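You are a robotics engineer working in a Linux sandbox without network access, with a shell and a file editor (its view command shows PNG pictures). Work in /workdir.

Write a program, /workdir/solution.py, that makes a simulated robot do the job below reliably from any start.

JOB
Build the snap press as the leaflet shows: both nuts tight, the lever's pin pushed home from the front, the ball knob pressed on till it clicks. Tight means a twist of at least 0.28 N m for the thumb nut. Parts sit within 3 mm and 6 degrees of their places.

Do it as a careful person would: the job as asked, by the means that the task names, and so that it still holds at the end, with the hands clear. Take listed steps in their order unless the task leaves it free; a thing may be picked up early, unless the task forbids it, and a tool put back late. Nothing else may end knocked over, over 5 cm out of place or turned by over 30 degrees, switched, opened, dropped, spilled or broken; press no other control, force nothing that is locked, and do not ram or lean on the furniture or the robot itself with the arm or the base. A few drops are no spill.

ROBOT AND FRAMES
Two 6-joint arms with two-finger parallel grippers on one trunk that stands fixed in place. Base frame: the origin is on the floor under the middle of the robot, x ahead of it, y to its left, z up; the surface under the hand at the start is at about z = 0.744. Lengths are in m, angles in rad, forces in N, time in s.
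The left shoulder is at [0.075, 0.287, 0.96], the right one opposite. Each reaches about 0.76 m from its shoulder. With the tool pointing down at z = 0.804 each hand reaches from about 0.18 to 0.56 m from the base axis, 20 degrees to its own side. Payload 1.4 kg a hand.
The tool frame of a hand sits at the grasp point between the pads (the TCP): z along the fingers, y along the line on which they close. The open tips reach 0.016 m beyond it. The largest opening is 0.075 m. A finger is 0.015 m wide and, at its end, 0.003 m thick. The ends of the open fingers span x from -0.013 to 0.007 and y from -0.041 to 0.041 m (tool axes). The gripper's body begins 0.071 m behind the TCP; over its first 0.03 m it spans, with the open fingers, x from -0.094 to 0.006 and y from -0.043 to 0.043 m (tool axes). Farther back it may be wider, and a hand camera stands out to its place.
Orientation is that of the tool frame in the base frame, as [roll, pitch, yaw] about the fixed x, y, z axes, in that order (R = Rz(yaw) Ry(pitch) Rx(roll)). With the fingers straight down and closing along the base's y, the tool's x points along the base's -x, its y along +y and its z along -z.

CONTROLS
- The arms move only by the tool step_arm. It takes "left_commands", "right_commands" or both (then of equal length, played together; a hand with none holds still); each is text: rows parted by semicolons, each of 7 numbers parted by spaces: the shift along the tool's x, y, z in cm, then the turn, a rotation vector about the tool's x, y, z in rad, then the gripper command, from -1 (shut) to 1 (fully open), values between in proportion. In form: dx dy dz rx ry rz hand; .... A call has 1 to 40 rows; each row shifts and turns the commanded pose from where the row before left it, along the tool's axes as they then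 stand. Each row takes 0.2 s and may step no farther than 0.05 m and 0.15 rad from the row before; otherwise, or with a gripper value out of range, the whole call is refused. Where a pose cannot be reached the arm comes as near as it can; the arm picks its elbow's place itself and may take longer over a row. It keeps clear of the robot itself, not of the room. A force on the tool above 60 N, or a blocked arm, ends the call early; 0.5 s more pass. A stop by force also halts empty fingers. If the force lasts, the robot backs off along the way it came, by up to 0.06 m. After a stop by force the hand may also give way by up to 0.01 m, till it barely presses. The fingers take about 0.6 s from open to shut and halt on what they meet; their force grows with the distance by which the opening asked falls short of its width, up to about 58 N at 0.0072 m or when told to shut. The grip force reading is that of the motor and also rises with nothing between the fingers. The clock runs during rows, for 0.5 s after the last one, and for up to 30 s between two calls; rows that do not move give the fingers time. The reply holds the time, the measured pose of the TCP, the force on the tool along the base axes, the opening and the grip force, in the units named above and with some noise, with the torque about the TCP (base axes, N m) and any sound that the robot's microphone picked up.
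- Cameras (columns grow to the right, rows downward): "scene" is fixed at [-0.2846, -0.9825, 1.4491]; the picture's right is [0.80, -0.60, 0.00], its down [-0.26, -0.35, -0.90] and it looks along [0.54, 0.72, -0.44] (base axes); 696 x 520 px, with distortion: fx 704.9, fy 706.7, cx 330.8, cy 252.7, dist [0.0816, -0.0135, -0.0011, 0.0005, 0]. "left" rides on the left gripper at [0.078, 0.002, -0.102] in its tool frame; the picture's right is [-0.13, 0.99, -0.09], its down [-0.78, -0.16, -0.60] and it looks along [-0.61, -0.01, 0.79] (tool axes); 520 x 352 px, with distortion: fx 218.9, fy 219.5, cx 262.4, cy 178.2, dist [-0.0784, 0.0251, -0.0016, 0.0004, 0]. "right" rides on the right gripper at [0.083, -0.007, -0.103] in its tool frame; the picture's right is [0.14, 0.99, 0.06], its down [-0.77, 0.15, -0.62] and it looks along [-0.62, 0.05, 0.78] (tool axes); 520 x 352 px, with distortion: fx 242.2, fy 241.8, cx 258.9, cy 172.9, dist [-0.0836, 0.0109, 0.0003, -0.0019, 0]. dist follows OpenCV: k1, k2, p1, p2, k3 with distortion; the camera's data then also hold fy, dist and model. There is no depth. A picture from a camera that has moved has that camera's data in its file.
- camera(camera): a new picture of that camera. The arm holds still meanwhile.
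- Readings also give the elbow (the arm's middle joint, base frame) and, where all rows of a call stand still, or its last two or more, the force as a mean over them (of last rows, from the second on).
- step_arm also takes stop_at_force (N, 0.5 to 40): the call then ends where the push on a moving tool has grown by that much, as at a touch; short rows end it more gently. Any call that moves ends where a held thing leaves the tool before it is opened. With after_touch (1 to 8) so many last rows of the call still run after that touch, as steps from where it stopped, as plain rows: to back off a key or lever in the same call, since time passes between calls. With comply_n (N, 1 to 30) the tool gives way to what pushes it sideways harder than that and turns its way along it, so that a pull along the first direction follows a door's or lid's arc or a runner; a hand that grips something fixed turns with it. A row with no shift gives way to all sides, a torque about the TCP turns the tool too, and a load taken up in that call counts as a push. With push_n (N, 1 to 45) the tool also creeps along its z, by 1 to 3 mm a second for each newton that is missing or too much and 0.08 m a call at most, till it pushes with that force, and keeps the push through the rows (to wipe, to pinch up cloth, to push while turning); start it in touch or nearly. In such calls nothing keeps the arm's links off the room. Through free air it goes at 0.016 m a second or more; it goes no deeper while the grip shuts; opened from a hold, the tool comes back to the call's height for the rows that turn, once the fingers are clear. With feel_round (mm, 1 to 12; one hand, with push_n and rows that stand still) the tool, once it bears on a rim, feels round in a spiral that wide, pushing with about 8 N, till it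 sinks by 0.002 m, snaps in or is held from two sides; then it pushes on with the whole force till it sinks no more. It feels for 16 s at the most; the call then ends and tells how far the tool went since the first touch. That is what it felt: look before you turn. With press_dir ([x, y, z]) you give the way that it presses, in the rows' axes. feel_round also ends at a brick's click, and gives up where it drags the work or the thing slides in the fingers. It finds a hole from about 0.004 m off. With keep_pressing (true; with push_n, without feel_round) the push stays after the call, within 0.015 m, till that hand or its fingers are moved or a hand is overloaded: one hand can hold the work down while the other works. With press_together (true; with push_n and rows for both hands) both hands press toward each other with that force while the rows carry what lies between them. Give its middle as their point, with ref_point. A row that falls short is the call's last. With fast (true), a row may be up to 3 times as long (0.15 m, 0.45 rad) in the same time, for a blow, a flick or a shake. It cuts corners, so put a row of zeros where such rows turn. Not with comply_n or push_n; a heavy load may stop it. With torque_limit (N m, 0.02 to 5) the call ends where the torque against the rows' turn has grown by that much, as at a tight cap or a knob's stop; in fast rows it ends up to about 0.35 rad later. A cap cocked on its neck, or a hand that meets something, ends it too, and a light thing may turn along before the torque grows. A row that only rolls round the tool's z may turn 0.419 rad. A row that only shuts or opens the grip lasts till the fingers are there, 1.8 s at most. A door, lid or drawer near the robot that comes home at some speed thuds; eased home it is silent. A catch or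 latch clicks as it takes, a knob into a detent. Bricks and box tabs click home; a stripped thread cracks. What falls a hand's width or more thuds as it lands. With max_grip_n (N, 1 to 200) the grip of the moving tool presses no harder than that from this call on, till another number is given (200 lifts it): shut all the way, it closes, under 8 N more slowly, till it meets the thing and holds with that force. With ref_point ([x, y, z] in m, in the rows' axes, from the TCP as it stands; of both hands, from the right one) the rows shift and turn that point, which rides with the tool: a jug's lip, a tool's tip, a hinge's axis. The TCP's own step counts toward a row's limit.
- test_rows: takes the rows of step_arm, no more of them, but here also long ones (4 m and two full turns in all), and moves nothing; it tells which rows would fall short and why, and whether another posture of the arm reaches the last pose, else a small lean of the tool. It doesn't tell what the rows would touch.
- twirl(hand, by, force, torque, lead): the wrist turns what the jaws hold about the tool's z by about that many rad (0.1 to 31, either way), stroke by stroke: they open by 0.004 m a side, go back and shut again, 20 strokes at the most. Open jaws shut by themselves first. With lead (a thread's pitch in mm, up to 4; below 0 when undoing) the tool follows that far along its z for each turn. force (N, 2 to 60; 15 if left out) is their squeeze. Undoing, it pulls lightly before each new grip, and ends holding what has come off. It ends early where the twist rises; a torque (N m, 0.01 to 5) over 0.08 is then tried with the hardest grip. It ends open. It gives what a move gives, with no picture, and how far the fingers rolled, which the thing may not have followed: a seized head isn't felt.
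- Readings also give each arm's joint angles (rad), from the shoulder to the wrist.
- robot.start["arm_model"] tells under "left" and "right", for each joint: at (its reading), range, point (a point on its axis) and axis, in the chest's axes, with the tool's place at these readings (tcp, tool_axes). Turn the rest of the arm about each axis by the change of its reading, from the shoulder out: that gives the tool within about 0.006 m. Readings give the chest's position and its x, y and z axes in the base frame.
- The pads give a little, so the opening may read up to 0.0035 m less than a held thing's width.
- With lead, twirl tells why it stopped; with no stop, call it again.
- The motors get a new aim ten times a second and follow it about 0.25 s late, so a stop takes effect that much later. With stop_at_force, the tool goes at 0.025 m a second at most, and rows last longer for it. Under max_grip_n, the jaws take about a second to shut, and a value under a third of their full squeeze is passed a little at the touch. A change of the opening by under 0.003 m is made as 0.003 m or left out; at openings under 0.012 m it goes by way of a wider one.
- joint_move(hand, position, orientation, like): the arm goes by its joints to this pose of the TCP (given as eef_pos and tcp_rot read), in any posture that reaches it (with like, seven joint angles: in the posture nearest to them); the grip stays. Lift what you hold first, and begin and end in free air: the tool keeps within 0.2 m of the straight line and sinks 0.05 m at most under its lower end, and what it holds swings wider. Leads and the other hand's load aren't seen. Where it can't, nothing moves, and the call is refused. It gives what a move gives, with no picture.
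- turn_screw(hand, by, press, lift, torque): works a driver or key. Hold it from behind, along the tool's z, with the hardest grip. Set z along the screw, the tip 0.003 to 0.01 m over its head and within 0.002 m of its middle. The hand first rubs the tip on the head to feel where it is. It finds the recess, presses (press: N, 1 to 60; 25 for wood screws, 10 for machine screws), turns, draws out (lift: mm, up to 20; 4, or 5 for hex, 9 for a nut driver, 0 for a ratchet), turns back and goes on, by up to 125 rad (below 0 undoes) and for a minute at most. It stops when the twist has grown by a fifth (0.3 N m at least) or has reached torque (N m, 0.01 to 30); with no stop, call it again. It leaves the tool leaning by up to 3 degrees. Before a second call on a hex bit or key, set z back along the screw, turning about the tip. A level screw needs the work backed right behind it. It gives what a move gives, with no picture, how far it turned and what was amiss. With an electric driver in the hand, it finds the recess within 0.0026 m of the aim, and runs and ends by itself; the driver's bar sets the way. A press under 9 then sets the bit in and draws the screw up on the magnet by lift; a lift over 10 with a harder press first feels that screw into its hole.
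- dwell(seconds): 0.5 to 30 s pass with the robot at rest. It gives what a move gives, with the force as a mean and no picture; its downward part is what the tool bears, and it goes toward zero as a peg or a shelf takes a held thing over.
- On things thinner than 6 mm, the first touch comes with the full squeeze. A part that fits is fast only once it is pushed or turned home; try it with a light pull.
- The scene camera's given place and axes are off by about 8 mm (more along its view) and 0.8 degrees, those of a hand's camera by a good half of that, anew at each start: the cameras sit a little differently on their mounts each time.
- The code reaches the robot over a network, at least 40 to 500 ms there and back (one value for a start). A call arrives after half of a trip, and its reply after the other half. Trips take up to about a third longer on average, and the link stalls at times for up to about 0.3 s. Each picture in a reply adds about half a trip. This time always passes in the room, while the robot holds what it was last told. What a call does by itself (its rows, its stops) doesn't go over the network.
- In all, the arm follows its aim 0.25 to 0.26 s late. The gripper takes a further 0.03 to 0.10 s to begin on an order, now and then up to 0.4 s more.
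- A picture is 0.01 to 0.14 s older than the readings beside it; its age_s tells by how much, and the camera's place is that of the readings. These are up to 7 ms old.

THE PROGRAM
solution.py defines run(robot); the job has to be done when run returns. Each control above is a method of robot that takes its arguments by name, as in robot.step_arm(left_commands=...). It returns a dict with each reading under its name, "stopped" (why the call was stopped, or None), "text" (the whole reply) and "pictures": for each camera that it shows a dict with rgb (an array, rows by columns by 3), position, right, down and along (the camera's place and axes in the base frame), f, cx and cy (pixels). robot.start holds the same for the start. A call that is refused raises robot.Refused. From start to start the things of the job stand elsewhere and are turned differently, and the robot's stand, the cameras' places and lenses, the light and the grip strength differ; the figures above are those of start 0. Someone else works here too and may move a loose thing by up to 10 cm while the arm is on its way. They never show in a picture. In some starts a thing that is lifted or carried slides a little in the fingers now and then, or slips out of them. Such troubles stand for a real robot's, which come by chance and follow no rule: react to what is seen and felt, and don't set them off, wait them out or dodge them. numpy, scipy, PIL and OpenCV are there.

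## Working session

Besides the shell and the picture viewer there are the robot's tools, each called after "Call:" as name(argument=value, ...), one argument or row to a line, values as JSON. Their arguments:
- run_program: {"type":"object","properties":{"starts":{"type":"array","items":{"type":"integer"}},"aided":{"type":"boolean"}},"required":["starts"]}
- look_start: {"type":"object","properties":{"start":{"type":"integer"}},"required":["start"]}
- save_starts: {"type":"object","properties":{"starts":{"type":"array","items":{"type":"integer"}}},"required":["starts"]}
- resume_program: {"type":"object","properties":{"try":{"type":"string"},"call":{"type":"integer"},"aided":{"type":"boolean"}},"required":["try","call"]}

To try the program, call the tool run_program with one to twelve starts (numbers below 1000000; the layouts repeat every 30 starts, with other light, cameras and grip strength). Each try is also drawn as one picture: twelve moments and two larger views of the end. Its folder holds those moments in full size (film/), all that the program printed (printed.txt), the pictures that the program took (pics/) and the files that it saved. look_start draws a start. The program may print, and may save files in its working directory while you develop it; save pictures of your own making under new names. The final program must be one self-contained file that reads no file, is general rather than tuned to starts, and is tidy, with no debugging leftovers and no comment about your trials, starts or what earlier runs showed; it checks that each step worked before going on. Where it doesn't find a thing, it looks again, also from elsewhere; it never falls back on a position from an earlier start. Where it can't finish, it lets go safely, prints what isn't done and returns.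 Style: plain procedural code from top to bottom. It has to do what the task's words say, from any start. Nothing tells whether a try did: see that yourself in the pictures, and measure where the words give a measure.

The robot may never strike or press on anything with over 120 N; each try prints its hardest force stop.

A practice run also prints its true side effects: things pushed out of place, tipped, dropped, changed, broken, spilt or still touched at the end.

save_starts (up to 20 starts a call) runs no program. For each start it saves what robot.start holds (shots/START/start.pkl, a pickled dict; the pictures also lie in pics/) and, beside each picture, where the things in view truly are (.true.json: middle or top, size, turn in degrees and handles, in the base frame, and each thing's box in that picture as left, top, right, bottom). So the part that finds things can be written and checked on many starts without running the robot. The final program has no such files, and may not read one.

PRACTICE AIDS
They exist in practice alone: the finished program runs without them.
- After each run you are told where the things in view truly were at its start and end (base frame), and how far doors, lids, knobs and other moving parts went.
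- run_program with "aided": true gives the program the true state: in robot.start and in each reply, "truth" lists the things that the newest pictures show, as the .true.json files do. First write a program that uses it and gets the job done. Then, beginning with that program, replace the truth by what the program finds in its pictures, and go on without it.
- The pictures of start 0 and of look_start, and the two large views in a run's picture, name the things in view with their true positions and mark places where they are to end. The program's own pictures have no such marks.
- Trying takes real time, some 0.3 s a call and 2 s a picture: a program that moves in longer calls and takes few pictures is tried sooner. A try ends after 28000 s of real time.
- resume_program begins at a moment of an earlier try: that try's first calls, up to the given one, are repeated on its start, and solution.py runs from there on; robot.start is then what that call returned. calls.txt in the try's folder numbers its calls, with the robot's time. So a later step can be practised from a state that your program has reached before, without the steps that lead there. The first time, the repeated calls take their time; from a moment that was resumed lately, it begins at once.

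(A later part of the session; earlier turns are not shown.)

```bash
cd /workdir; cat src/l_nuts.py; cat src/m_job.py
```

```text
# ---------------------------------------------------------------- the nuts

TIGHT = 0.28
PITCH = 1.25
STEP = 7.5
STROKE = turn(EZ, -np.arange(0, 600, STEP))


def stroke_costs(name, hand, grasp, width):
    return cost_of(name, hand, seat_of(name) @ STROKE @ grasp, np.full(len(STROKE), width + 3 * JAW_PLAY), 0.02 * EZ)


def widest_stroke(name):
    """The hand that turns a nut farthest at one go, and its tool poses in the seat's frame."""
    strokes = []
    for hand, grasp, width in [(hand, *hold) for hand in HANDS for hold in zip(*grasps_of(name, hand)[:2])]:
        costs = stroke_costs(name, hand, grasp, width)
        for limit in (1.2, 5):
            for run in np.split(np.arange(len(STROKE)), np.flatnonzero(costs > limit)):
                if len(run) > 3:
                    strokes.append((len(run) / limit * (limit + 0.8 - costs[run[1:]].mean()) / limit, hand, STROKE[run[1:]] @ grasp))
    if not strokes:
        raise Trouble('no hand can turn the ' + name)
    return max(strokes, key=lambda stroke: stroke[0])[1:]


def start_thread(name, mouth):
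    """Turns a nut on a little and tries it with a light pull."""
    for angle in (0, -15, -30):
        low = move_part(name, (mouth - 0.003) * EZ, angle * DEG * EZ, -2.5 * EZ)
    high = move_part(name, low + 0.004 * EZ, -30 * DEG * EZ, 3.5 * EZ)
    return high[2] < low[2] + 0.0025 and length(high[:2]) < 0.006


def tighten(name):
    """Runs a nut down with a grip that slips on it once it is snug, then twists it tight with the full grip."""
    hand, tools = widest_stroke(name)
    arm, size, snug = arms[hand], things[name]['size'] * MM, False
    width, height = 28 * size, max(offset_of(name)[2], 0)
    print('tighten', name, hand, len(tools), round(np.arccos(-tools[0, 2, 2]) / DEG), round(height * 1000, 1))
    park(OTHER[hand])
    arm['opening'] = width + 3 * JAW_PLAY
    go(hand, joints_wanted(hand, backed_off(seat_of(name) @ shift(z=height) @ tools[0], 0.035)))
    if look(hand)['seen'].get(name, 1) < 0.2:
        things[name]['lost'] = True
        raise Trouble('the %s is not to be seen on its stud' % name)
    for _ in range(int(16 * 360 / STEP / (len(tools) - 1))):
        stroke = seat_of(name) @ shift(z=max(height, 0) + 0.001) @ tools
        glide(hand, stroke[0], 0.006)
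        set_jaws(hand, 0 if snug else width - 0.003)
        if arm['width'] < width - 0.005:
            break
        for part in np.array_split(stroke[1:], len(stroke) - 1 if snug else 1):
            kept_hold = follow(hand, joints_wanted(hand, part), np.zeros(6))
            height -= len(part) * STEP / 360 * PITCH * size
            twist, squeeze = arm['torque'][2], arm['squeeze']
            print('      stroke %.1f mm %.2f Nm' % (height * 1000, twist), arm['width'], arm['squeeze'], arm['force'])
            if twist > 2 * TIGHT:
                break
        if snug and twist > 2 * TIGHT:
            things[name]['fast'] = True
            break
        set_jaws(hand, width + 3 * JAW_PLAY)
        follow(hand, joints_wanted(hand, stroke[::-1]))
        snug = twist > 0.6 * TIGHT or height < -0.0015 or not kept_hold or squeeze < 2
    withdraw(hand, width + 3 * JAW_PLAY)
    find_in_seat(name, [look(hand, ['base', 'head'])], things[name]['fast'])


# ---------------------------------------------------------------- the job


def set_in(name):
    take(name)
    hands = insert(name)
    sink(name, 0, 8)
    move_part(name, offset_of(name) - 0.002 * EZ, force=-2 * EZ)
    watch(name, hands)
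    if np.max(np.abs(offset_of(name) + 0.002 * EZ) - (0.004, 0.004, 0.006)) > 0 and len(things[name]['tried']) % 3:
        draw_back(name)
        raise Trouble('the %s does not go home' % name)
    find_in_seat(name, let_go(name, hands))


def screw_on(name):
    if things[name]['hand'] or things[name]['lost'] or not is_engaged(name):
        take(name)
        hand, grasp = things[name]['hand'], inverse(things[name]['frame'])
        costs = np.convolve(np.minimum(stroke_costs(name, hand, grasp, arms[hand]['width']), 50), (1, 2, 4, 4, 3, 3, 3, 1, 1)[::-1], 'valid')
        things[name]['frame'] = inverse(STROKE[costs.argmin() + 2] @ grasp)
        if not find_in_seat(name, let_go(name, insert(name))):
            raise Trouble('the %s is not to be seen on its stud' % name)
    tighten(name)


def bed_down(lever, hands):
    """Pushes the lever onto the floor of the clevis and against its end wall, where the holes are in line."""
    for push in (1.5, 3, 5):
        move_part(lever, (0, 0.005, 0.012), force=np.zeros(3))
        move_part(lever, (0, 0.005, -0.001), force=-push * EZ)
        sink(lever, 0.001, 4)
        move_part(lever, (0, -0.003, -0.001), force=(0, -push - 0.5, -1))
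        watch(lever, hands)
        print('   place', rel(lever).round(1))
        if (np.abs(offset_of(lever)) < (0.004, 0.004, 0.003)).all():
            return
    draw_back(lever)
    raise Trouble('the lever does not go home')


def is_guided(pin):
    """Whether the pin keeps its place while it is nudged to every side."""
    depth = offset_of(pin) * EZ
    places = [move_part(pin, depth, force=2 * push)[:2] for push in (EX, -EX, EY, -EY, np.zeros(3))]
    print('   guided', (np.ptp(places, axis=0) * 1000).round(1))
    return np.ptp(places, axis=0).max() < 0.009


def hinge(lever, pin):
    """One hand holds the lever in the clevis while the other pushes the pin home."""
    if not (length(offset_of(lever)) < 0.006 and is_engaged(pin) and offset_of(pin)[2] < 0.015):
        if is_engaged(pin):
            take(pin)
            draw_back(pin)
        take(lever)
        bed_down(lever, insert(lever))
        take(pin)
        if not things[lever]['hand']:
            raise Trouble('the lever had to be set aside for the pin')
        insert(pin)
    take(pin)
    for most in (28, 34):
        press_in(pin, -0.01, most)
        move_part(pin, offset_of(pin) * EZ, force=np.zeros(3))
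        if not is_guided(pin):
            draw_back(pin)
            raise Trouble('the pin is beside its hole')
        watch(pin, HANDS)
        print('   pressed', rel(pin).round(1))
        if offset_of(pin)[2] > 0.015 or not is_engaged(pin):
            raise Trouble('the pin does not pass the lever')
        if offset_of(pin)[2] < 0.0012:
            break
    shots = sum((let_go(name, [things[name]['hand']]) for name in (pin, lever) if things[name]['hand']), [])
    find_in_seat(pin, shots)
    find_in_seat(lever, shots)


def bore_evidence(shot, frames):
    """How much a picture speaks for each frame of the knob, by a dark spot where its bore would be; 0 where it does not show."""
    seen_as = inverse(shot['camera']) @ frames
    points = apply(seen_as, np.vstack([radius * spokes(0, EZ) for radius in (0.003, 0.007)]))
    pixels = points[..., :2] / points[..., 2:] * shot['f'] + CANVAS / 2
    bore, rim = np.split(np.log(np.maximum(sample(shot['rgb'], pixels)[..., 0], 0) + 5), 2, 1)
    hidden = depth_behind(shot['camera'][:3, 3], frames[:, :3, 3], shot['grippers'], 3) > 0
    facing = (unit(seen_as[:, :3, 3]) * seen_as[:, :3, 2]).sum(1) > 0.35
    return (np.percentile(rim, 25, 1) - np.percentile(bore, 75, 1) - 0.15) * (facing & ~hidden & sample(shot['valid'], pixels).all(1))


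def find_bore(name):
    """Shows a knob that may have rolled to the other hand's camera, till its bore is seen."""
    hand, thing = things[name]['hand'], things[name]
    turns = scaled(shift(z=13.8) @ pose(rotvec=Rotation.random(6000, 0).as_rotvec()) @ shift(z=-13.8), thing['size'])
    evidence = bore_evidence(look(hand), frame_of(name) @ turns)
    for roll in (90, -90, 0, 60, -60):
        if evidence.max() > 0.2:
            break
        park(OTHER[hand])
        go(hand, joints_for(hand, shift(0.42, 0, 1.04) @ pointing(-50 * np.sign(FOOT[hand][1]), 85, roll)))
        if face(OTHER[hand], (frame_of(name) @ turns[np.argsort(-evidence)[:600]] @ shift(z=-0.003))[:, :3, 3], 0.13):
            evidence += bore_evidence(look(OTHER[hand]), frame_of(name) @ turns)
    print('bore', evidence.max().round(2), np.round(np.arccos(turns[evidence.argmax(), 2, 2]) / DEG), (evidence == 0).mean().round(2))
    thing['frame'] = thing['frame'] @ turns[(evidence + 0.03 * turns[:, 2, 2]).argmax()]
    loosen(name, doubt_of(1, 1, 4, 4))


def knob_swing():
    return (inverse(seat_of('lever')) @ frame_of('knob'))[0, 3]


def press_on(name):
    """Presses the knob on till it clicks, and leaves the lever in the middle of its sideways play."""
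    if things[name]['handled'] and not is_engaged(name):
        if not things[name]['hand']:
            pick_up(name, hold_for(name))
        find_bore(name)
    take(name)
    hand, hands = things[name]['hand'], insert(name)
    clicked = press_in(name, -0.012, 44) and things[name]['fast']
    move_part(name, offset_of(name) * EZ, force=np.zeros(3))
    if not clicked:
        draw_back(name)
        raise Trouble('the knob does not click')
    aim = arms[hand]['tool']
    for _ in range(6):
        watch(name, hands)
        print('   swing %.1f' % (knob_swing() * 1000))
        if abs(knob_swing()) < 0.001:
            break
        aim = seat_of('lever') @ turn(EZ, np.clip(0.25 * knob_swing() / MM, -1, 1)) @ inverse(seat_of('lever')) @ aim
        glide(hand, aim, 0.004, np.zeros(6))
    loosen('lever', LEVER_PLAY)
    find_in_seat(name, let_go(name, hands))


def is_done(name):
    thing = things[name]
    seated = not thing['lost'] and not thing['hand'] and is_engaged(name) and offset_of(name)[2] < (0.003 if kind_of(name) in ('head', 'nut') else 0.002)
    return seated and (thing['fast'] or kind_of(name) not in ('nut', 'knob')) and (name != 'knob' or abs(knob_swing()) < 0.0025)


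def carry_out(step, *names):
    """Repeats a step, now and then with a fresh grasp, till its parts are seen in their seats."""
    for attempt in range(14):
        try:
            empty_hands(names)
            for name in names:
                if attempt % 4 == 3 and things[name]['hand'] and not is_engaged(name):
                    set_aside(name, 30)
            for other in SEATS:
                if things[other]['lost']:
                    seek(other)
            if all(map(is_done, names)):
                for name in names:
                    print('DONE', name, rel(name).round(1))
                    believe_on(name, *SEATS[name][:2], doubt_of(0.3, 0.3, 2, 2) if name == 'lever' else doubt_of(0.3, 0.3, 0.3, 0.3))
                    things[name]['built'] = True
                return
            step(*names)
        except Trouble as trouble:
            print('Trying again:', trouble)
    raise Trouble('the %s cannot be fitted' % names[-1])


def stand_clear(hand):
    for _ in range(3):
        try:
            for name in held_by(hand):
                if is_engaged(name):
                    let_go(name, [])
                else:
                    set_aside(name)
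            park(hand)
            return
        except (Trouble, state['robot'].Refused) as trouble:
            print('The %s hand is not clear yet: %s' % (hand, trouble))


STEPS = [(set_in, name) for name in list(SEATS)[:8]] + [(screw_on, 'nut 1'), (screw_on, 'nut 2'), (hinge, 'lever', 'pin'), (press_on, 'knob')]


def run(robot):
    begin(robot)
    try:
        survey()
        for step in STEPS:
            carry_out(*step)
        print('The press is built.')
    except (Trouble, robot.Refused) as trouble:
        print('Stopped:', trouble)
        print('Not fitted:', ', '.join(name for name in SEATS if not things.get(name, {}).get('built')))
    if 'base' in things:
        stand_clear('right')
        stand_clear('left')
```

```bash
cd /workdir; grep -n "Trying\|DONE\|CHECKP\|tighten\|Stopped" runs/051_start117/log.txt | tail -50; for r in runs/051_*; do echo $r $(grep -c "Trying" $r/log.txt) ; grep "Trying" $r/log.txt | sort | uniq -c; done
```

```text
17:CHECKPOINT 20 0 die table t=20
71:DONE die table [-0.2  0.   0.5 -0.  -0.1 -0.1]
72:CHECKPOINT 105 1 lower die t=168
102:DONE lower die [-0.  -0.   0.6  0.1  0.3  0. ]
103:CHECKPOINT 143 2 fence t=216
124:Trying again: the fence slipped out
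194:DONE fence [-0.2  0.1  0.2 -0.3  0.7  0.4]
195:CHECKPOINT 276 3 spring 1 t=461
231:Trying again: the spring 1 has turned in the fingers
268:Trying again: the spring 1 is not to be seen
321:DONE spring 1 [-0.2  0.3  0.9 -1.8  0.8  0. ]
322:CHECKPOINT 448 4 spring 2 t=872
358:DONE spring 2 [-0.   0.1  0.  -1.9 -0.3  0. ]
359:CHECKPOINT 492 5 guide bar t=930
394:DONE guide bar [ 0.1 -0.1  0.3 -0.4 -0.2 -0.1]
395:CHECKPOINT 536 6 ram t=993
425:DONE ram [-0.  -0.   0.1  0.8  0.2 -0. ]
426:CHECKPOINT 574 7 head t=1043
489:DONE head [-0.1 -0.1  2.3  0.3  0.  -0.3]
490:CHECKPOINT 644 8 nut 1 t=1138
539:tighten nut 1 left 33 8 7.1
554:tighten nut 1 left 33 8 4.1
561:tighten nut 1 left 33 8 4.1
567:tighten nut 1 left 33 8 4.6
573:tighten nut 1 left 33 8 4.5
579:tighten nut 1 left 33 8 3.8
585:tighten nut 1 left 33 8 4.6
591:tighten nut 1 left 33 8 4.3
597:tighten nut 1 left 33 8 4.1
603:tighten nut 1 left 33 8 4.2
609:tighten nut 1 left 33 8 4.0
615:tighten nut 1 left 33 8 4.1
621:tighten nut 1 left 33 8 4.5
627:tighten nut 1 left 33 8 5.1
634:CHECKPOINT 927 stop t=1773
635:CHECKPOINT 928 end t=1777
runs/051_start101 5
      4 Trying again: the nut 2 has turned in the fingers
      1 Trying again: the nut 2 is not where it was
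runs/051_start102 6
      1 Trying again: the fence slipped out
      2 Trying again: the fingers missed the die table
      1 Trying again: the knob does not go in
      1 Trying again: the knob is not where it was
      1 Trying again: the nut 1 is not where it was
runs/051_start104 0
runs/051_start106 3
      1 Trying again: the lever is not where it was
      1 Trying again: the spring 2 does not go home
      1 Trying again: the spring 2 has turned in the fingers
runs/051_start117 3
      1 Trying again: the fence slipped out
      1 Trying again: the spring 1 has turned in the fingers
      1 Trying again: the spring 1 is not to be seen
runs/051_start119 1
      1 Trying again: the lower die is not where it was
runs/051_start122 0
runs/051_start123 1
      1 Trying again: the spring 1 slipped out
runs/051_start126 2
      1 Trying again: the fence is not where it was
      1 Trying again: the lever slipped out
runs/051_start130 1
      1 Trying again: the nut 2 is not where it was
runs/051_start97 1
      1 Trying again: the knob is not where it was
runs/051_start99 0
```

```bash
cd /workdir; cat src/i_looking.py
```

```text
# ---------------------------------------------------------------- looking

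ROUGH = ('leaflet', 'parts board', 'other board')
FAINT = ('spring', 'nut')
VIEWS = {'left': ((-0.07, 0.17, 0), (-0.05, 0.31, 0), (0.04, 0.33, 20)), 'right': ((-0.05, -0.22, 0), (0.04, -0.31, 20), (-0.03, -0.42, 8))}
SCANS = np.array([[(-0.1, 0.02, 0), (-0.1, 0.22, 0), (0.07, 0.2, 0), (0.13, 0.37, 0), (-0.05, 0.39, 0)],
                  [(-0.1, -0.13, 0), (-0.1, -0.33, 0), (0.08, -0.22, 0), (0.13, -0.4, 0), (-0.05, -0.47, 0)]])


def arrive(hand, joints):
    """Takes an arm to a posture if a free way leads there, by a detour if it is stopped."""
    for detour in (False, True, True):
        stops = free_way(hand, joints, detour)
        if stops is None:
            return False
        if follow(hand, through(stops, STRIDE)) or np.abs(arms[hand]['joints'] - joints).max() < 0.07:
            if arms[hand]['adrift']:
                reset_aim(hand)
            return True
    raise Trouble('the %s arm was stopped' % hand)


def go(hand, joints):
    if not arrive(hand, joints):
        raise Trouble('the %s arm finds no free way' % hand)


def at_rest(hand):
    return np.abs(arms[hand]['joints'] - rest_posture(hand)).max() < 0.1


def park(hand):
    """Takes an arm to its rest; the other arm goes first if it is in the way."""
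    if not at_rest(hand) and not arrive(hand, PARKED[hand]):
        if not at_rest(OTHER[hand]):
            go(OTHER[hand], PARKED[OTHER[hand]])
        go(hand, PARKED[hand])


def look(hand, names=None):
    """Takes a picture and fits things to it."""
    shot = develop(hand, state['robot'].camera(camera=hand)['pictures'][hand])
    if not held_by(hand):
        fit_fingers(shot)
    refit([shot], names)
    return shot


def refit(shots, names=None):
    now = state['readings']
    for shot in shots:
        take_readings(shot['readings'])
        shot['grippers'] = gripper_solids('left') + gripper_solids('right')
        shot['camera'] = camera_frame(shot['hand'])
        for name in sorted(present() if names is None else names, key=lambda name: not is_anchor(shot, name)):
            if kind_of(name) not in ROUGH and shot['seen'].get(name, 0) <= 0.4:
                if (fit_thing(shot, name) or 1) <= 0.4 and is_anchor(shot, name):
                    slots = arms[shot['hand']]['slots'][PLAY]
                    state['spread'][slots, slots] += np.square([0.003] + [0.002] * 3 + [0.008] * 3)
                    fit_thing(shot, name)
    take_readings(now)


def face(hand, points, nearest, unlike=(), without=(), beside=None, steepness=-1):
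    """Tries to take a camera to where it sees the points well, and from another side than the cameras in unlike."""
    arm, centre, count = arms[hand], points.mean(0), 2500
    tools = pointing(*RANDOM.uniform((-110, -10, -60), (110, 70, 60), (count, 3)).T)
    distances = nearest + RANDOM.uniform(0, 0.4, count) ** 2
    rays = unit(RANDOM.uniform((-0.7, -0.52, 1), (0.7, -0.22, 1), (count, 3))) * distances[:, None]
    tools = pose(centre) @ tools @ pose(-apply(arm['mount'], rays))
    joints, eyes = joints_wanted(hand, tools), (tools @ arm['mount'])[:, :3, 3]
    merit = (room_to_move(joints) > 0.08) / distances / (6 + length(joints - arm['joints']))
    merit *= ramp(unit(eyes - centre)[:, 2], steepness - 0.45, steepness)
    for camera in unlike:
        merit *= length(np.cross(unit(eyes - centre), unit(camera[:3, 3] - centre)))
    merit[merit > 0] *= ramp(gaps_of(hand, joints[merit > 0], arm['opening'], beside=beside)[0].min(1), 0.018, 0.03)
    best = np.argsort(-merit)[:40]
    bodies = all_bodies(without) + gripper_solids(OTHER[hand])
    merit = merit[best] * [0.1 + np.mean(depth_behind(eyes[k], points, bodies, 2) < 0.003) for k in best]
    return any(merit[k] > 0 and arrive(hand, joints[best[k]]) for k in best_apart(merit, joints[best], 3))


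def free_hands(spot):
    return sorted((hand for hand in HANDS if not held_by(hand)), key=lambda hand: length(spot - FOOT[hand]))


def look_at(name, points, distance, shots, steepness):
    """Adds a picture of where a part may be, from another side than the last ones."""
    for hand in free_hands(points[0]):
        park(OTHER[hand])
        arms[hand]['opening'] = OPEN
        if face(hand, points, distance, [shot['camera'] for shot in shots[-2:]], [name], steepness=steepness):
            shots.append(look(hand, [other for other in present() if other != name]))
            return True
    return False


def look_from(hand, x, y, pitch):
    """A view from high up, given from the middle of the base."""
    place = np.maximum(frame_of('base')[:2, 3] + (x, y), (0.25, -1))
    heading = np.arctan2(*(place - FOOT[hand][:2])[::-1]) / DEG
    go(hand, within_reach(joints_for(hand, shift(*place, table_height() + 0.2) @ pointing(heading / 3, pitch))))
    return look(hand)


def meet_base(hand):
    """Looks for the base from the start, then from further places."""
    side, shots = np.sign(FOOT[hand][1]), []
    arms[hand]['opening'] = OPEN
    for x, y in ((0.31, 0.11), (0.36, 0.1), (0.33, 0.17), (0.27, 0.1), (0.38, 0.13)):
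        goal = joints_for(hand, shift(x, 0.03 + side * y, 0.98) @ pointing(-side * 15, 12))
        follow(hand, between(arms[hand]['joints'], goal, STRIDE))
        shots.append(look(hand, []))
        if len(shots) > 1 and find_base(hand, shots[-2:]):
            refit(shots)
            return shots
    raise Trouble('the base is not to be seen')


def home_of(name):
    """Where to search for a part that stands in the rack or on the peg board."""
    board, height = ('peg board', 24) if kind_of(name) in ('spring', 'nut') else ('rack', 36)
    middle = frame_of(board)[:2, 3] - frame_of('base')[:2, 3]
    half = np.abs(frame_of(board)[:2, 1]) * (SHAPES[board]['high'][1] - 22) * MM + 0.005
    return dict(low=middle - half, high=middle + half, height=height, yaws=[0])


def find_all(left, right):
    """Finds every thing in the pictures of the left and the right hand."""
    refit(left + right)
    find('leaflet 1', left + right, (0.06, -0.12), (0.18, 0.06), yaws=(-6, -2, 2, 6))
    find('leaflet 2', left + right, (0, -0.76), (0.2, -0.62), yaws=(-6, -2, 2, 6))
    for name in ('spring 1', 'spring 2'):
        find(name, right, (-0.14, -0.45), (0.06, -0.1), height=24, yaws=[0])
    middle = (frame_of('spring 1') + frame_of('spring 2'))[:2, 3] / 2 - frame_of('base')[:2, 3]
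    find('peg board', right, middle - (0.02, 0.05), middle + (0.02, 0.05))
    find('rack', right, (-0.02, -0.4), (0.15, -0.15))
    for name in ('nut 1', 'nut 2', 'lower die', 'ram', 'pin'):
        find(name, right, **home_of(name))
    find('parts board', left, (-0.15, 0.12), (0.1, 0.42), yaws=range(-45, 46, 9))
    find('other board', right, (-0.18, -0.65), (0.08, -0.38))
    refit(left + right)
    for name in ('head', 'guide bar', 'lever', 'die table'):
        find(name, left, (-0.2, -0.1 * (name == 'head')), (0.3, 0.5))
        confirm(name, left)
    for name in ('fence', 'knob'):
        find(name, right, (-0.2, -0.55), (0.3, 0))
        confirm(name, right)
    find('parts board', left, (-0.15, 0.12), (0.1, 0.42), yaws=range(-45, 46, 9))


def survey():
    left, right = meet_base('left'), meet_base('right')
    left += [look_from('left', *view) for view in VIEWS['left']]
    right += [look_from('right', *view) for view in VIEWS['right']]
    find_all(left, right)


def stands_free(name):
    points = apply(frame_of(name), things[name]['shape']['inside'] * things[name]['size'] * MM)
    on_table = apply(inverse(frame_of('base')), points)[:, 0].mean() > TABLE_FRONT - 0.025
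    return on_table and np.mean(gaps_to_room(points, 0, [name, 'parts board']) > 0) > 0.6


def shares_of(name, shots):
    """Fits a thing anew to the pictures that have it in view; gives the share of its edges that fit in each."""
    for shot in shots:
        shot['seen'].pop(name, None)
    refit(shots, [name])
    return [shot['seen'][name] for shot in shots if name in shot['seen']]


def thin_end_evidence(shot, frame):
    """How much a picture speaks for the lever's thin end being where this frame of the lever puts it."""
    form, size = things['lever']['shape'], things['lever']['size']
    edges = visible_edges(shot, form['edges'][form['edges'][:, 1] > 112], frame, size, all_bodies(['lever']) + [(form['solids'], frame, size)])
    if len(edges) < 12:
        return 0
    share = fit_edges(shot, edges, inverse(shot['camera']) @ frame, size, np.diag(doubt_of(1, 1, 0, 0) ** 2))[3]
    return (share - 0.4) * np.sqrt(len(edges))


def turn_if_reversed(name, shots):
    """Takes the lever to lie end for end from now on, if the pictures clearly speak for that; tells whether they do."""
    if name != 'lever':
        return False
    ends = np.arange(98, 153, 3)
    ways = [pose(), *scaled(shift(y=ends) @ turn(EZ, 180), things[name]['size'])]
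    margins = np.r_[0, np.where(ends == 101, 2, 2.1 * np.sqrt(len(shots)))]
    best = np.argmax([sum(thin_end_evidence(shot, frame_of(name) @ way) for shot in shots) for way in ways] - margins)
    if best:
        print('reversed', ends[best - 1])
        things[name]['frame'] = things[name]['frame'] @ ways[best]
        loosen(name, doubt_of(2, 1, 1, 1))
        shares_of(name, shots)
    return best > 0


def sightings(shot, points, bodies):
    """The pixels of points, and whether they are in plain view past the bodies and the grippers."""
    eye, seen_as = shot['camera'][:3, 3], apply(inverse(shot['camera']), points)
    pixels = seen_as[:, :2] / np.maximum(seen_as[:, 2:], 0.03) * shot['f'] + CANVAS / 2
    hidden = np.maximum(depth_behind(eye, points, bodies, 1), depth_behind(eye, points, shot['grippers'], 3)) > 0
    return pixels, ~hidden & (seen_as[:, 2] > 0.03) & (sample(shot['valid'], pixels[None], cv2.INTER_NEAREST)[0] > 0)


def shows_brass(shot):
    """Whether a picture has the colour of the pin's head where that is believed to be."""
    points = np.vstack([radius * spokes(0, EZ) + height * EZ for radius in (0.002, 0.005) for height in (0.004, 0.01)])
    pixels, shown = sightings(shot, apply(frame_of('pin'), points), all_bodies(['pin']))
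    return sample(shot['colours']['yellow'], pixels[None])[0] @ shown > 0.12 * (shown.sum() + 4)


def confirm(name, shots, least=0.44):
    """Whether the pictures show a thing where it is believed to be; if not, it counts as lost."""
    shares = shares_of(name, shots)
    if turn_if_reversed(name, shots):
        shares = shares_of(name, shots)
    fits = shares and max(shares) + np.mean(shares) >= 2 * least and (name != 'pin' or any(map(shows_brass, shots)))
    things[name]['lost'] = not (fits and (is_engaged(name) or stands_free(name)))
    print('confirm', name, np.round(shares, 2), rel(name).round(1))
    return not things[name]['lost']


def find_in_seat(name, shots, expected=True):
    """Looks whether a part is in its seat or on the way down to it."""
    support, place, mouths = SEATS[name]
    places = place @ shift(z=np.arange(-1, mouths[0], 0.5))
    things[name]['lost'] = True
    for shot in shots:
        prepare_search(shot, things[name]['shape']['colour'])
    merit = likeness(kind_of(name), shots, placed(support, places), things[name]['size'], 1.3, 300)
    believe_on(name, support, places[merit.argmax()], np.abs(in_axes_of(place).T @ doubt_of(0.5, 1.5, 2, 1)))
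    return confirm(name, shots, 0.3 if expected and kind_of(name) in FAINT else 0.42)


def find_near(name, shots, spot, reach):
    """Keeps the best of several searches round a spot, if a picture from a new side bears it out."""
    middle, found = spot[:2] - frame_of('base')[:2, 3], []
    searches = [dict(low=middle - half, high=middle + half, tumbled=k > 1) for k, half in enumerate([reach] * 5 + [0.02])]
    for options in searches + [home_of(name)] * (kind_of(name) in ON_PEGS):
        merit = find(name, shots[-7:], **options) * (0.9 if options.get('tumbled') else 1)
        found.append((merit * stands_free(name), snapshot()))
    merit, saved = max(found, key=lambda entry: entry[0])
    recall(saved)
    things[name]['lost'] = merit < 0.07
    print('find_near', name, np.round([entry[0] for entry in found], 2), frame_of(name)[:3, 3], frame_of(name)[2, :3])
    if name in present() and confirm(name, shots) and look_at(name, thing_beads(name, frame_of(name))[0], 0.16, shots, 0.8):
        confirm(name, shots[-1:])
    return name in present()


def seek(name):
    """Finds a part that is not where it was thought to be: from nearby, else all over the table."""
    spot, shots = np.r_[frame_of(name)[:2, 3], table_height() + 0.03], []
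    at_seat = length((frame_of(name) - seat_of(name))[:2, 3]) < 0.04 and things[SEATS[name][0]]['built']
    for distance in (0.18, 0.22, 0.3, 0.34):
        look_at(name, (seat_of(name)[:3, 3] if at_seat else spot)[None], distance, shots, 0.6 if at_seat else 0.85)
        if len(shots) > 1 and (at_seat and find_in_seat(name, shots, things[name]['fast']) or find_near(name, shots, spot, 0.65 * distance)):
            return
    for spots in sorted(apply(frame_of('base'), SCANS), key=lambda spots: length(spots.mean(0) - spot)):
        for point in spots + RANDOM.normal(size=spots.shape) * (0.02, 0.02, 0):
            look_at(name, point[None], 0.26, shots, 0.85)
        if find_near(name, shots, spots.mean(0) + 0.05 * EX, np.array([0.25, 0.33])):
            return
    things[name]['frame'] = pose(spot)
```

```bash
cd /workdir; sed -n '484,600p' runs/051_start117/log.txt | cut -c1-170; ls runs/051_start117 | head -30; ls runs/051_start117/film | head -20
```

```text
   look 638 l ra70 di76 fe72
   look 639 r ba51 sp69 lo50 ra52 gu63 di70 fe65
   look 643 l pe76 nu64 nu59 ra72 di76 fe68
   look 644 r ba53 sp73 lo47 ra57 gu63 le52 di67 fe65
confirm head [0.57 0.64] [-0.1 -0.1  2.3  0.3  0.  -0.3]
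DONE head [-0.1 -0.1  2.3  0.3  0.  -0.3]
CHECKPOINT 644 8 nut 1 t=1138
pick nut 1 left 0.1 skew 0
   look 647 l pe67 ra81 nu65 pi76 gu63 kn74
   look 649 l sp72 pe67 ra82 nu64 pi79 gu43 kn64
   look 653 l pe67! ra83! nu66! pi78 kn56
grip nut 1 left w 27.2 26.0 s 0.970 [-0.7  1.5 -1.6]
   look 658 l 
carry nut 1 0.0 0.0
   look 661 l ba56 he69 sp66 sp67 lo62 ra59 gu73 di63
   look 662 r he41
       [ 0.   0.  19.6] None [-0.5  0.5 17.3] [0.2 0.4 0.3] [ 0.1 -0.4  0.3]
       [-0.5  0.5 19.6] [0. 0. 0.] [-1.3 -1.4 19.7] [-0.2 -4.6 -0.1] [0.1 0.  1.1]
       [-3.   0.  17.6] None [-2.7 -1.6 16.9] [-0.2 -4.6 -0.2] [ 0.3 -1.  -0.1]
   look 666 l ba53 he66 sp60 sp67 lo62 ra69! gu72 di63
   look 667 r he46
       [-3.   0.  15.6] None [-3.1 -2.  16.1] [-0.1 -5.  -0.3] [-1.6  0.1 -1.1]
       [-3.   0.  15.6] None [-2.8 -1.7 16.5] [-0.1 -5.  -0.2] [ 0.9 -1.   0.3]
       [-3.   0.  15.6] None [-2.4 -0.3 16.5] [-0.1 -5.   0. ] [ 0.1 -0.2 -0.3]
       [-3.   0.  10.6] [ 0.   0.  -2.5] [-4.9  0.8 11. ] [ 0.1 -4.5  0. ] [-0.4  0.3  5.7]
       [-2.  -0.4 10.6] [ 0.45  0.   -2.5 ] [-4.4  0.6 11.6] [ 0.2 -4.3  0. ] [-1.9  2.3  4.1]
       [-1.  -0.7 10.6] [ 0.9  0.  -2.5] [-3.9  1.1 11.5] [ 0.3 -4.4  0.1] [-1.5  0.4  5.6]
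       [ 0.  -1.3 10.6] [ 1.35  0.   -2.5 ] [-3.6  1.  11.2] [ 0.4 -4.4  0.1] [-4.2  2.2  3.6]
       [ 1.  -1.8 10.6] [ 1.8  0.  -2.5] [-3.3  0.8 11.6] [ 0.5 -4.1  0.1] [-2.9  0.5  3.5]
       [ 2.  -2.2 10.6] [ 2.25  0.   -2.5 ] [ 0.7 -0.9 12. ] [ 0.2 -4.8  0.1] [-3.4  1.3  6.5]
       [ 3.  -1.7 10.6] [ 2.7  0.  -2.5] [ 1.  -0.9 11.8] [ 0.3 -4.5  0.1] [-4.4  0.9  4.7]
       [ 4.  -1.3 10.6] [ 3.15  0.   -2.5 ] [ 6.8 -2.  12.4] [-0.5 -5.6  0.2] [-3.8  0.8  7.7]
       [ 6.8 -2.  19.6] [0. 0. 0.] [ 9.1 -0.7 19.9] [0.4 4.9 0.3] [-1.7  0.9 -0.6]
       [ 3.  -0.  17.6] None [ 3.6  0.7 15.1] [ 0.3  5.2 -0. ] [ 1.1 -0.4  0.3]
   look 681 l ba47 he69 sp64 sp68 lo60 ra58 gu76 di67
   look 682 r he44
       [ 3.  -0.  15.6] None [ 2.8  0.1 13.5] [0.1 5.1 0.1] [ 1.5 -1.7  0.6]
       [ 3.  -0.  15.6] None [ 3.5 -0.1 15. ] [0.1 5.  0.1] [-2.1  0.5 -0.5]
       [ 3.  -0.  10.6] [-0.   0.  -2.5] [ 4.1 -0.3 11. ] [0.1 5.2 0. ] [ 0.7 -0.9  6.5]
       [ 2.   0.2 10.6] [-0.45  0.   -2.5 ] [ 4.5 -0.5 11.8] [-0.1  4.6  0. ] [ 1.1 -1.   3.5]
       [ 1.   0.4 10.6] [-0.9  0.  -2.5] [ 5.5 -1.1 11.8] [-0.4  4.1 -0. ] [ 2.2 -0.7  3.7]
       [ 0.   1.  10.6] [-1.35  0.   -2.5 ] [ 0.6  0.7 12. ] [-0.1  4.9 -0. ] [ 1.6 -1.   1.8]
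       [-1.   0.6 10.6] [-1.8  0.  -2.5] [ 0.6  0.5 11.9] [-0.1  5.  -0. ] [ 2.3 -0.6  0.9]
       [-2.   0.4 10.6] [-2.25  0.   -2.5 ] [-0.1  0.6 11.8] [-0.1  4.9 -0.1] [ 3.7 -0.6  2.2]
       [-3.   0.1 10.6] [-2.7  0.  -2.5] [-0.5  0.5 11.8] [-0.2  4.7 -0. ] [ 3.4 -0.9  2.1]
       [-4.  -0.2 10.6] [-3.15  0.   -2.5 ] [-1.   0.5 11.8] [0.  4.6 0.2] [ 4.6 -0.9  3.5]
       [-5.  -0.4 10.6] [-3.6  0.  -2.5] [-1.   0.2 11.8] [-0.1  4.2  0.3] [ 4.2 -0.7  2.4]
       [0.  0.  8.6] [-0.  -0.  -2.5] [0.2 0.3 8.2] [-0.2  0.5  0.4] [ 1.1 -1.2  1.4]
       [0.  0.  8.6] [-0.  -0.  -2.5] [0.1 1.  8.2] [ -0.    0.2 -14.2] [ 2.5 -0.5  1.8]
       [0.  0.  8.6] [-0.  -0.  -2.5] [-0.1  1.   7.9] [  0.   0. -29.] [-0.5 -0.2  2.6]
       [-0.1  1.  11.9] [0.  0.  3.5] [-0.2  1.1  8.5] [  0.    0.1 -29.5] [ 2.5 -1.4 -3.4]
entered nut 1 2
   look 701 l ba45 he65 sp56 sp60 pe73 ra76 nu70 lo35 ra58 pi68 gu69 di67 kn77
   look 702 r he46
confirm nut 1 [0.58 0.66] [ 0.1  0.2  7.1 -0.3  0.6 -0. ]
tighten nut 1 left 33 8 7.1
   look 705 l nu66 fe84
      stroke 6.2 mm 0.00 Nm 0.0265 20.6 [ 2.2  0.  -0.4]
      stroke 5.4 mm 0.01 Nm 0.0265 19.8 [ 1.9  0.3 -0.6]
      stroke 4.6 mm 0.02 Nm 0.0265 20.4 [ 1.3  0.2 -0.3]
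      stroke 3.8 mm 0.03 Nm 0.0265 20.5 [ 0.7 -0.3 -0.5]
      stroke 3.0 mm 0.01 Nm 0.0265 20.8 [ 0.8  0.5 -0.2]
      stroke 2.2 mm 0.03 Nm 0.0263 20.4 [ 1.1 -0.2 -0.3]
      stroke 1.4 mm 0.03 Nm 0.0263 20.6 [ 1.3 -0.9  0.2]
      stroke 0.6 mm 0.04 Nm 0.0262 19.6 [ 0.3 -0.9  1.1]
      stroke -0.2 mm 0.24 Nm 0.0258 18.6 [ 0.9 -0.6  1.7]
      stroke -0.2 mm 0.52 Nm 0.0256 55.2 [-3.  -0.4  1.5]
      stroke -0.3 mm 0.80 Nm 0.0258 55.2 [-2.4 -1.3  1.6]
   look 757 l 
confirm nut 1 [0.59] [-0.1  0.   4.1  0.8 -0.2  0. ]
tighten nut 1 left 33 8 4.1
   look 759 l nu63 ra91 fe87!
      stroke 3.3 mm 0.24 Nm 0.0263 21.4 [ 1.  -0.7 -0.9]
      stroke 3.3 mm 0.41 Nm 0.026 55.7 [-1.9 -0.4  1.4]
      stroke 3.3 mm 0.59 Nm 0.0258 55.2 [-1.3 -1.6 -0.9]
   look 771 l 
confirm nut 1 [0.61] [-0.1  0.   4.1  0.6  0.3  0. ]
tighten nut 1 left 33 8 4.1
   look 773 l nu67 ra91 fe86
      stroke 3.3 mm 0.24 Nm 0.0263 21.4 [-0.8 -1.  -0.3]
      stroke 3.2 mm 0.61 Nm 0.026 54.9 [-2.4 -1.9  2. ]
   look 784 l 
confirm nut 1 [0.62] [-0.2 -0.   4.6  1.   1.1  0. ]
tighten nut 1 left 33 8 4.6
   look 786 l nu69 ra87 fe84
      stroke 3.8 mm 0.20 Nm 0.0265 20.5 [-0.4 -0.5  0.5]
      stroke 3.8 mm 0.59 Nm 0.0262 55.4 [-3.5 -1.   1.4]
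   look 797 l 
confirm nut 1 [0.63] [-0.1 -0.   4.5  0.7  0.9  0.1]
tighten nut 1 left 33 8 4.5
   look 799 l nu68 ra91 fe82
      stroke 3.7 mm 0.31 Nm 0.0265 20.8 [-0.4  0.3  0.8]
      stroke 3.7 mm 0.60 Nm 0.0262 55.3 [-2.3 -1.1  0.4]
   look 810 l 
confirm nut 1 [0.61] [-0.2  0.   3.8  0.5  1.4  0.1]
tighten nut 1 left 33 8 3.8
   look 812 l nu70 ra91 fe85
      stroke 3.0 mm 0.24 Nm 0.0265 20.6 [-0.2 -1.2  1.1]
      stroke 3.0 mm 0.64 Nm 0.0262 55.3 [-2.5 -1.3  1.4]
   look 823 l 
confirm nut 1 [0.63] [-0.3  0.   4.6  0.9  0.7  0. ]
tighten nut 1 left 33 8 4.6
   look 825 l nu65 ra91 fe85
      stroke 3.8 mm 0.24 Nm 0.0265 20.3 [ 0.  -0.8  0.5]
      stroke 3.7 mm 0.70 Nm 0.0263 55.3 [-2.9 -2.8 -0.2]
   look 836 l 
confirm nut 1 [0.63] [-0.2  0.   4.3  0.7  1.3  0.1]
tighten nut 1 left 33 8 4.3
   look 838 l nu69 ra91 fe88
      stroke 3.5 mm 0.28 Nm 0.0265 20.6 [ 0.6 -1.2  1.1]
      stroke 3.4 mm 0.58 Nm 0.0263 55.1 [-2.  -0.8  3.3]
   look 849 l 
confirm nut 1 [0.67] [-0.2 -0.   4.1  0.6  1.4  0. ]
tighten nut 1 left 33 8 4.1
   look 851 l nu65 ra91 fe86
      stroke 3.3 mm 0.22 Nm 0.0265 21.1 [-0.6 -0.4  0.5]
      stroke 3.3 mm 0.71 Nm 0.0263 55.2 [-3.9 -0.6 -0.1]
a0006r.jpg
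a0008r.jpg
a0010l.jpg
a0012l.jpg
a0014l.jpg
a0016r.jpg
a0018r.jpg
a0020r.jpg
a0023l.jpg
a0025l.jpg
a0029l.jpg
a0035l.jpg
a0037l.jpg
a0043l.jpg
a0045l.jpg
a0047l.jpg
a0051l.jpg
a0056l.jpg
a0058l.jpg
a0064l.jpg
a0067r.jpg
a0069r.jpg
a0073r.jpg
a0077r.jpg
a0080r.jpg
a0081l.jpg
a0086r.jpg
a0087l.jpg
a0099r.jpg
a0100l.jpg
00_0s.png
01_61s.png
02_116s.png
03_168s.png
04_264s.png
05_392s.png
06_615s.png
07_869s.png
08_1080s.png
09_1266s.png
10_1570s.png
11_1777s.png
```

```bash
cd /workdir; ls runs/051_start117 | grep -v jpg; cat tools/mm.py; grep -n "SEATS" -A14 src/b_shapes.py | head -40; grep -h "DONE head\|DONE nut" runs/051_*/log.txt runs/050_*/log.txt
```

```text
c105.pkl
c143.pkl
c20.pkl
c276.pkl
c448.pkl
c492.pkl
c536.pkl
c574.pkl
c644.pkl
c927.pkl
c928.pkl
calls.txt
film
film.png
log.txt
pics
printed.txt
s0002.pkl
s0004.pkl
s0006.pkl
s0008.pkl
s0010.pkl
s0012.pkl
s0014.pkl
s0016.pkl
s0018.pkl
s0020.pkl
s0023.pkl
s0025.pkl
s0029.pkl
s0035.pkl
s0037.pkl
s0043.pkl
s0045.pkl
s0047.pkl
s0051.pkl
s0056.pkl
s0058.pkl
s0064.pkl
s0067.pkl
s0069.pkl
s0073.pkl
s0077.pkl
s0080.pkl
s0081.pkl
s0086.pkl
s0087.pkl
s0099.pkl
s0100.pkl
s0104.pkl
s0105.pkl
s0108.pkl
s0110.pkl
s0114.pkl
s0118.pkl
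s0121.pkl
s0122.pkl
s0126.pkl
s0127.pkl
s0137.pkl
s0138.pkl
s0142.pkl
s0143.pkl
s0146.pkl
s0148.pkl
s0152.pkl
s0157.pkl
s0159.pkl
s0165.pkl
s0168.pkl
s0170.pkl
s0174.pkl
s0178.pkl
s0182.pkl
s0184.pkl
s0186.pkl
s0188.pkl
s0190.pkl
s0193.pkl
s0195.pkl
s0197.pkl
s0201.pkl
s0205.pkl
s0207.pkl
s0210.pkl
s0212.pkl
s0216.pkl
s0221.pkl
s0222.pkl
s0225.pkl
s0231.pkl
s0234.pkl
s0236.pkl
s0240.pkl
s0244.pkl
s0247.pkl
s0248.pkl
s0253.pkl
s0254.pkl
s0270.pkl
s0271.pkl
s0275.pkl
s0276.pkl
s0279.pkl
s0281.pkl
s0285.pkl
s0289.pkl
s0292.pkl
s0293.pkl
s0299.pkl
s0300.pkl
s0316.pkl
s0317.pkl
s0320.pkl
s0326.pkl
s0328.pkl
s0330.pkl
s0332.pkl
s0334.pkl
s0336.pkl
s0338.pkl
s0340.pkl
s0342.pkl
s0344.pkl
s0347.pkl
s0349.pkl
s0351.pkl
s0353.pkl
s0355.pkl
s0357.pkl
s0359.pkl
s0363.pkl
s0367.pkl
s0369.pkl
s0375.pkl
s0378.pkl
s0380.pkl
s0382.pkl
s0385.pkl
s0388.pkl
s0391.pkl
s0393.pkl
s0395.pkl
s0397.pkl
s0399.pkl
s0402.pkl
s0404.pkl
s0406.pkl
s0408.pkl
s0410.pkl
s0412.pkl
s0414.pkl
s0416.pkl
s0418.pkl
s0420.pkl
s0424.pkl
s0428.pkl
s0430.pkl
s0431.pkl
s0442.pkl
s0443.pkl
s0447.pkl
s0448.pkl
s0451.pkl
s0453.pkl
s0457.pkl
s0461.pkl
s0464.pkl
s0465.pkl
s0473.pkl
s0474.pkl
s0486.pkl
s0487.pkl
s0491.pkl
s0492.pkl
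s0496.pkl
s0498.pkl
s0502.pkl
s0506.pkl
s0509.pkl
s0510.pkl
s0516.pkl
s0517.pkl
s0530.pkl
s0531.pkl
s0535.pkl
s0536.pkl
s0539.pkl
s0541.pkl
s0545.pkl
s0549.pkl
s0552.pkl
s0553.pkl
s0558.pkl
s0559.pkl
s0568.pkl
s0569.pkl
s0573.pkl
s0574.pkl
s0577.pkl
s0579.pkl
s0583.pkl
s0587.pkl
s0591.pkl
s0592.pkl
s0596.pkl
s0597.pkl
s0606.pkl
s0607.pkl
s0616.pkl
s0617.pkl
s0638.pkl
s0639.pkl
s0643.pkl
s0644.pkl
s0647.pkl
s0649.pkl
s0653.pkl
s0658.pkl
s0661.pkl
s0662.pkl
s0666.pkl
s0667.pkl
s0681.pkl
s0682.pkl
s0701.pkl
s0702.pkl
s0705.pkl
s0757.pkl
s0759.pkl
s0771.pkl
s0773.pkl
s0784.pkl
s0786.pkl
s0797.pkl
s0799.pkl
s0810.pkl
s0812.pkl
s0823.pkl
s0825.pkl
s0836.pkl
s0838.pkl
s0849.pkl
s0851.pkl
s0862.pkl
s0864.pkl
s0875.pkl
s0877.pkl
s0888.pkl
s0890.pkl
s0901.pkl
s0903.pkl
s0914.pkl
s0916.pkl
s0927.pkl
solution.py
"""mm.py RUN scale cols [crop x0,y0,x1,y1] n n n : montage of annotated pictures"""
import sys,glob,cv2,numpy as np
run,k,cols=sys.argv[1],float(sys.argv[2]),int(sys.argv[3]); a=sys.argv[4:]; crop=None; ims=[]
for x in a:
    if ',' in x: crop=eval(x); continue
    if '_start' in x: run=x; continue
    f=min(glob.glob('/workdir/runs/%s/a[0-9]*.jpg'%run),key=lambda f:abs(int(f[-9:-5])-int(x))) if x.isdigit() else '/workdir/runs/%s/%s'%(run,x); im=cv2.imread(f)
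    if crop: im=im[crop[1]:crop[3],crop[0]:crop[2]]
    im=cv2.resize(im,None,fx=k,fy=k,interpolation=cv2.INTER_AREA if k<1 else cv2.INTER_CUBIC); cv2.putText(im,x,(3,13),0,.45,(0,255,0)); ims.append(im)
while len(ims)%cols: ims.append(ims[0]*0)
cv2.imwrite('/workdir/view/a.png',np.vstack([np.hstack(ims[i:i+cols]) for i in range(0,len(ims),cols)]))
DONE head [ 0.6  0.1  1.6 -0.1  0.3 -0.1]
DONE nut 1 [ 0.3 -0.1  1.7  1.  -0.2 -0. ]
DONE nut 2 [ 0.   0.1  1.4 -1.  -0.4  0.1]
DONE head [ 0.3 -0.1  2.2 -0.3 -0.2 -0.2]
DONE nut 1 [ 0.3 -0.1  2.3 -0.1 -0.3 -0. ]
DONE nut 2 [-0.1 -0.   1.4 -1.9 -0.6  0. ]
DONE head [ 0.2  0.   1.8 -0.1  0.3  0. ]
DONE nut 1 [ 0.2 -0.   0.1 -0.3  0.9  0. ]
DONE nut 2 [0.2 0.  2.5 0.8 0.2 0. ]
DONE head [-0.   0.   1.7  0.2  0.1  0.2]
DONE nut 1 [ 0.  -0.   1.6  0.1  0.2  0. ]
DONE nut 2 [-0.2  0.2  1.3 -0.5  0.8  0. ]
DONE head [-0.1 -0.1  2.3  0.3  0.  -0.3]
DONE head [-0.3  0.3  1.6  0.6  0.  -0. ]
DONE nut 1 [ 0.  -0.1  2.5  0.4  0.4 -0. ]
DONE nut 2 [-0.1 -0.1  2.5 -0.   0.5 -0.1]
DONE head [ 0.  -0.2  1.5 -0.2  0.4  0.3]
DONE nut 1 [ 0.1 -0.2  0.7 -0.5 -0.1 -0. ]
DONE nut 2 [ 0.7 -0.4  2.2 -0.3  1.5 -0.1]
DONE head [-0.1  0.1  1.8  0.1 -0.1  0. ]
DONE nut 1 [ 0.4 -0.2  2.2 -0.   0.5 -0. ]
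DONE nut 2 [-0.4  0.   2.8  0.3 -0.3  0. ]
DONE head [ 0.2  0.2  1.7  0.2  0.2 -0. ]
DONE nut 1 [ 0.3 -0.1  2.3  0.6  0.4 -0. ]
DONE nut 2 [ 0.2 -0.   2.  -0.8 -0.1 -0. ]
DONE head [-0.1  0.2  1.6  0.1 -0.3 -0.2]
DONE nut 1 [-0.6  0.  -0.2  9.4 -1.3 -0.1]
DONE nut 2 [-0.  -0.   1.9  0.   0.   0. ]
DONE head [ 0.5 -0.1  2.  -0.2  0.4 -0.2]
DONE nut 1 [0.3 0.  2.6 0.8 0.9 0.1]
DONE nut 2 [ 0.1  0.   1.4 -1.7  0.5  0. ]
DONE head [ 0.6 -0.4  2.  -0.1  0.2  0.2]
DONE nut 1 [ 0.1 -0.   1.6 -0.7 -0.1 -0. ]
DONE nut 2 [ 0.1 -0.2  1.3 -1.4  2.  -0. ]
DONE head [ 0.1  0.9  1.7 -0.1  0.8 -0. ]
DONE nut 1 [-0.   0.2  1.7  0.7 -0.  -0. ]
DONE nut 2 [ 0.6 -0.   2.7 -2.   1.8 -0.1]
DONE head [-0.1  0.1  1.7 -0.3  0.1  0. ]
DONE nut 1 [-0.1  0.2  1.2 -0.6  0.6  0. ]
DONE nut 2 [-0.1  0.   1.3 -0.5 -0.8  0. ]
DONE head [ 0.3  0.6  1.8 -0.1  0.4 -0.1]
DONE nut 1 [ 0.  -0.   2.   0.6  0.8 -0. ]
DONE nut 2 [-0.1 -0.1  2.1 -0.2  0.1 -0. ]
DONE head [ 0.4 -0.8  2.2  0.1  0.2 -0. ]
DONE nut 1 [-0.2 -0.   3.   0.4  0.8  0. ]
DONE nut 2 [ 0.2  0.2  1.9  0.5 -0.2 -0. ]
DONE head [ 0.  -0.2  1.5 -0.1  0.   0.1]
DONE nut 1 [ 0.1 -0.1  1.4 -0.1  0.3  0. ]
DONE nut 2 [ 0.2 -0.   1.6 -1.6 -0.6 -0.1]
DONE head [ 0.3  0.4  1.5  0.  -0.1  0. ]
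DONE nut 1 [-0.  -0.1  2.3  0.6  0.7 -0. ]
DONE nut 2 [-0.2 -0.   2.4  0.6  0.3 -0.1]
DONE head [-0.1 -0.2  2.4  0.1  0.3  0. ]
DONE nut 1 [ 0.1 -0.   2.7  0.7  0.5 -0. ]
DONE nut 2 [-0.1  0.   2.8 -1.4  4.3 -0. ]
DONE head [ 0.1  0.3  1.6 -0.1  0.2  0.1]
DONE nut 1 [ 0.1 -0.   2.3  0.1  0.2 -0. ]
DONE nut 2 [ 0.1  0.1  1.6  1.4  0.3 -0. ]
DONE head [-0.  -0.   1.9  0.2 -0.1  0.1]
DONE nut 1 [-0.1  0.3  0.8 -0.1  1.4  0. ]
DONE nut 2 [ 0.2  0.   1.8 -4.5  0.2 -0. ]
DONE head [-0.1  0.5  1.7 -0.   0.4  0.1]
DONE nut 1 [-0.  -0.   1.4  0.   0.   0. ]
DONE nut 2 [ 0.4 -0.   2.1 -2.7  0.8 -0. ]
DONE head [ 0.3 -0.4  2.3 -0.   0.1 -0.1]
DONE nut 1 [-0.   0.1  2.5  0.2  0.2  0. ]
DONE nut 2 [-0.2 -0.1  1.6 -0.6 -0.8  0.1]
```

```bash
cd /workdir; python tools/mm.py 051_start117 1 2 701 702 757 759
```

```text
(no output)
```

```bash
cd /workdir; grep -n "^SEATS" -A16 src/*.py | cut -c1-200; grep -n "def seat_of" -A22 src/*.py | cut -c1-200; grep -n "'nut'\|'head'\|'base'" src/b_shapes.py | cut -c1-260; tail -40 runs/051_start117/printed.txt | cut -c1-200
```

```text
src/h_grasps.py:29:SEATS = {
src/h_grasps.py-30-    'die table': ('base', shift(z=17), (14,)),
src/h_grasps.py-31-    'lower die': ('base', shift(z=31), (13,)),
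src/h_grasps.py-32-    'fence': ('base', shift(39, 0, 17), (18,)),
src/h_grasps.py-33-    'spring 1': ('base', shift(0, 70, 17), (110, 85)),
src/h_grasps.py-34-    'spring 2': ('base', shift(0, -70, 17), (110, 85)),
src/h_grasps.py-35-    'guide bar': ('base', shift(z=67), (60, 35)),
src/h_grasps.py-36-    'ram': ('guide bar', shift(z=12), (26,)),
src/h_grasps.py-37-    'head': ('base', shift(z=102), (39, 25)),
src/h_grasps.py-38-    'nut 1': ('base', shift(0, 70, 116), (12,)),
src/h_grasps.py-39-    'nut 2': ('base', shift(0, -70, 116), (12,)),
src/h_grasps.py-40-    'lever': ('head', pose(PIVOT), (20,)),
src/h_grasps.py-41-    'pin': ('head', pose(PIVOT) @ shift(x=-12) @ turn(EY, -90), (27,)),
src/h_grasps.py-42-    'knob': ('lever', shift(y=138) @ turn(EX, -90), (20,)),
src/h_grasps.py-43-}
src/h_grasps.py-44-ON_PEGS = {'lower die': 13, 'ram': 26, 'pin': 27, 'spring': 6, 'nut': 6}
src/h_grasps.py-45-NEVER_STAND = {'lower die': 68, 'ram': 94, 'pin': 90}
src/h_grasps.py:127:def seat_of(name):
src/h_grasps.py-128-    return placed(*SEATS[name][:2])
src/h_grasps.py-129-
src/h_grasps.py-130-
src/h_grasps.py-131-def leading_end(name):
src/h_grasps.py-132-    return scaled(shift(z=things[name]['shape']['low'][2]), things[name]['size'])
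src/h_grasps.py-133-
src/h_grasps.py-134-
src/h_grasps.py-135-def offset_of(name):
src/h_grasps.py-136-    """How far the leading end of a part is from its place, in the seat's axes."""
src/h_grasps.py-137-    return (inverse(seat_of(name) @ leading_end(name)) @ frame_of(name) @ leading_end(name))[:3, 3]
src/h_grasps.py-138-
src/h_grasps.py-139-
src/h_grasps.py-140-def is_engaged(name):
src/h_grasps.py-141-    """Whether a part has entered the opening that leads to its seat."""
src/h_grasps.py-142-    offset = offset_of(name)
src/h_grasps.py-143-    return length(offset[:2]) < 0.008 and -0.01 < offset[2] < SEATS[name][2][0] * MM and frame_of(name)[:3, 2] @ seat_of(name)[:3, 2] > 0.95
src/h_grasps.py-144-
src/h_grasps.py-145-
src/h_grasps.py-146-def costs_at_seat(name, hand, grasps, widths, slack):
src/h_grasps.py-147-    seat, rise = seat_of(name), (SEATS[name][2][0] + (20 if name == 'pin' else 10)) * MM
src/h_grasps.py-148-    costs, tools = costs_at(name, hand, seat[None], seat[:3, 2] * rise, grasps, widths, postures_meanwhile(OTHER[hand], name), slack)
src/h_grasps.py-149-    return costs[0] + (0 if HINGE_HANDS.get(name, hand) == hand else np.inf), tools[0]
94:    'base': shape('green', box((-47.5, 51), (-99.7, 99.7), (0, 17)), box((-12, 12), (-122, 122), (0, 7)),
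106:    'head': shape('green', box((-15, 15), (-88, 88), (0, 14)), box((5.5, 12), (-37, -13), (14, 58)),
109:    'nut': shape('dark', rod(13.4, (0, 13)), bore(5.9, (0, 13)), bore(4.3, (0, 13))),
the nut 1 cannot be fitted
2009
```

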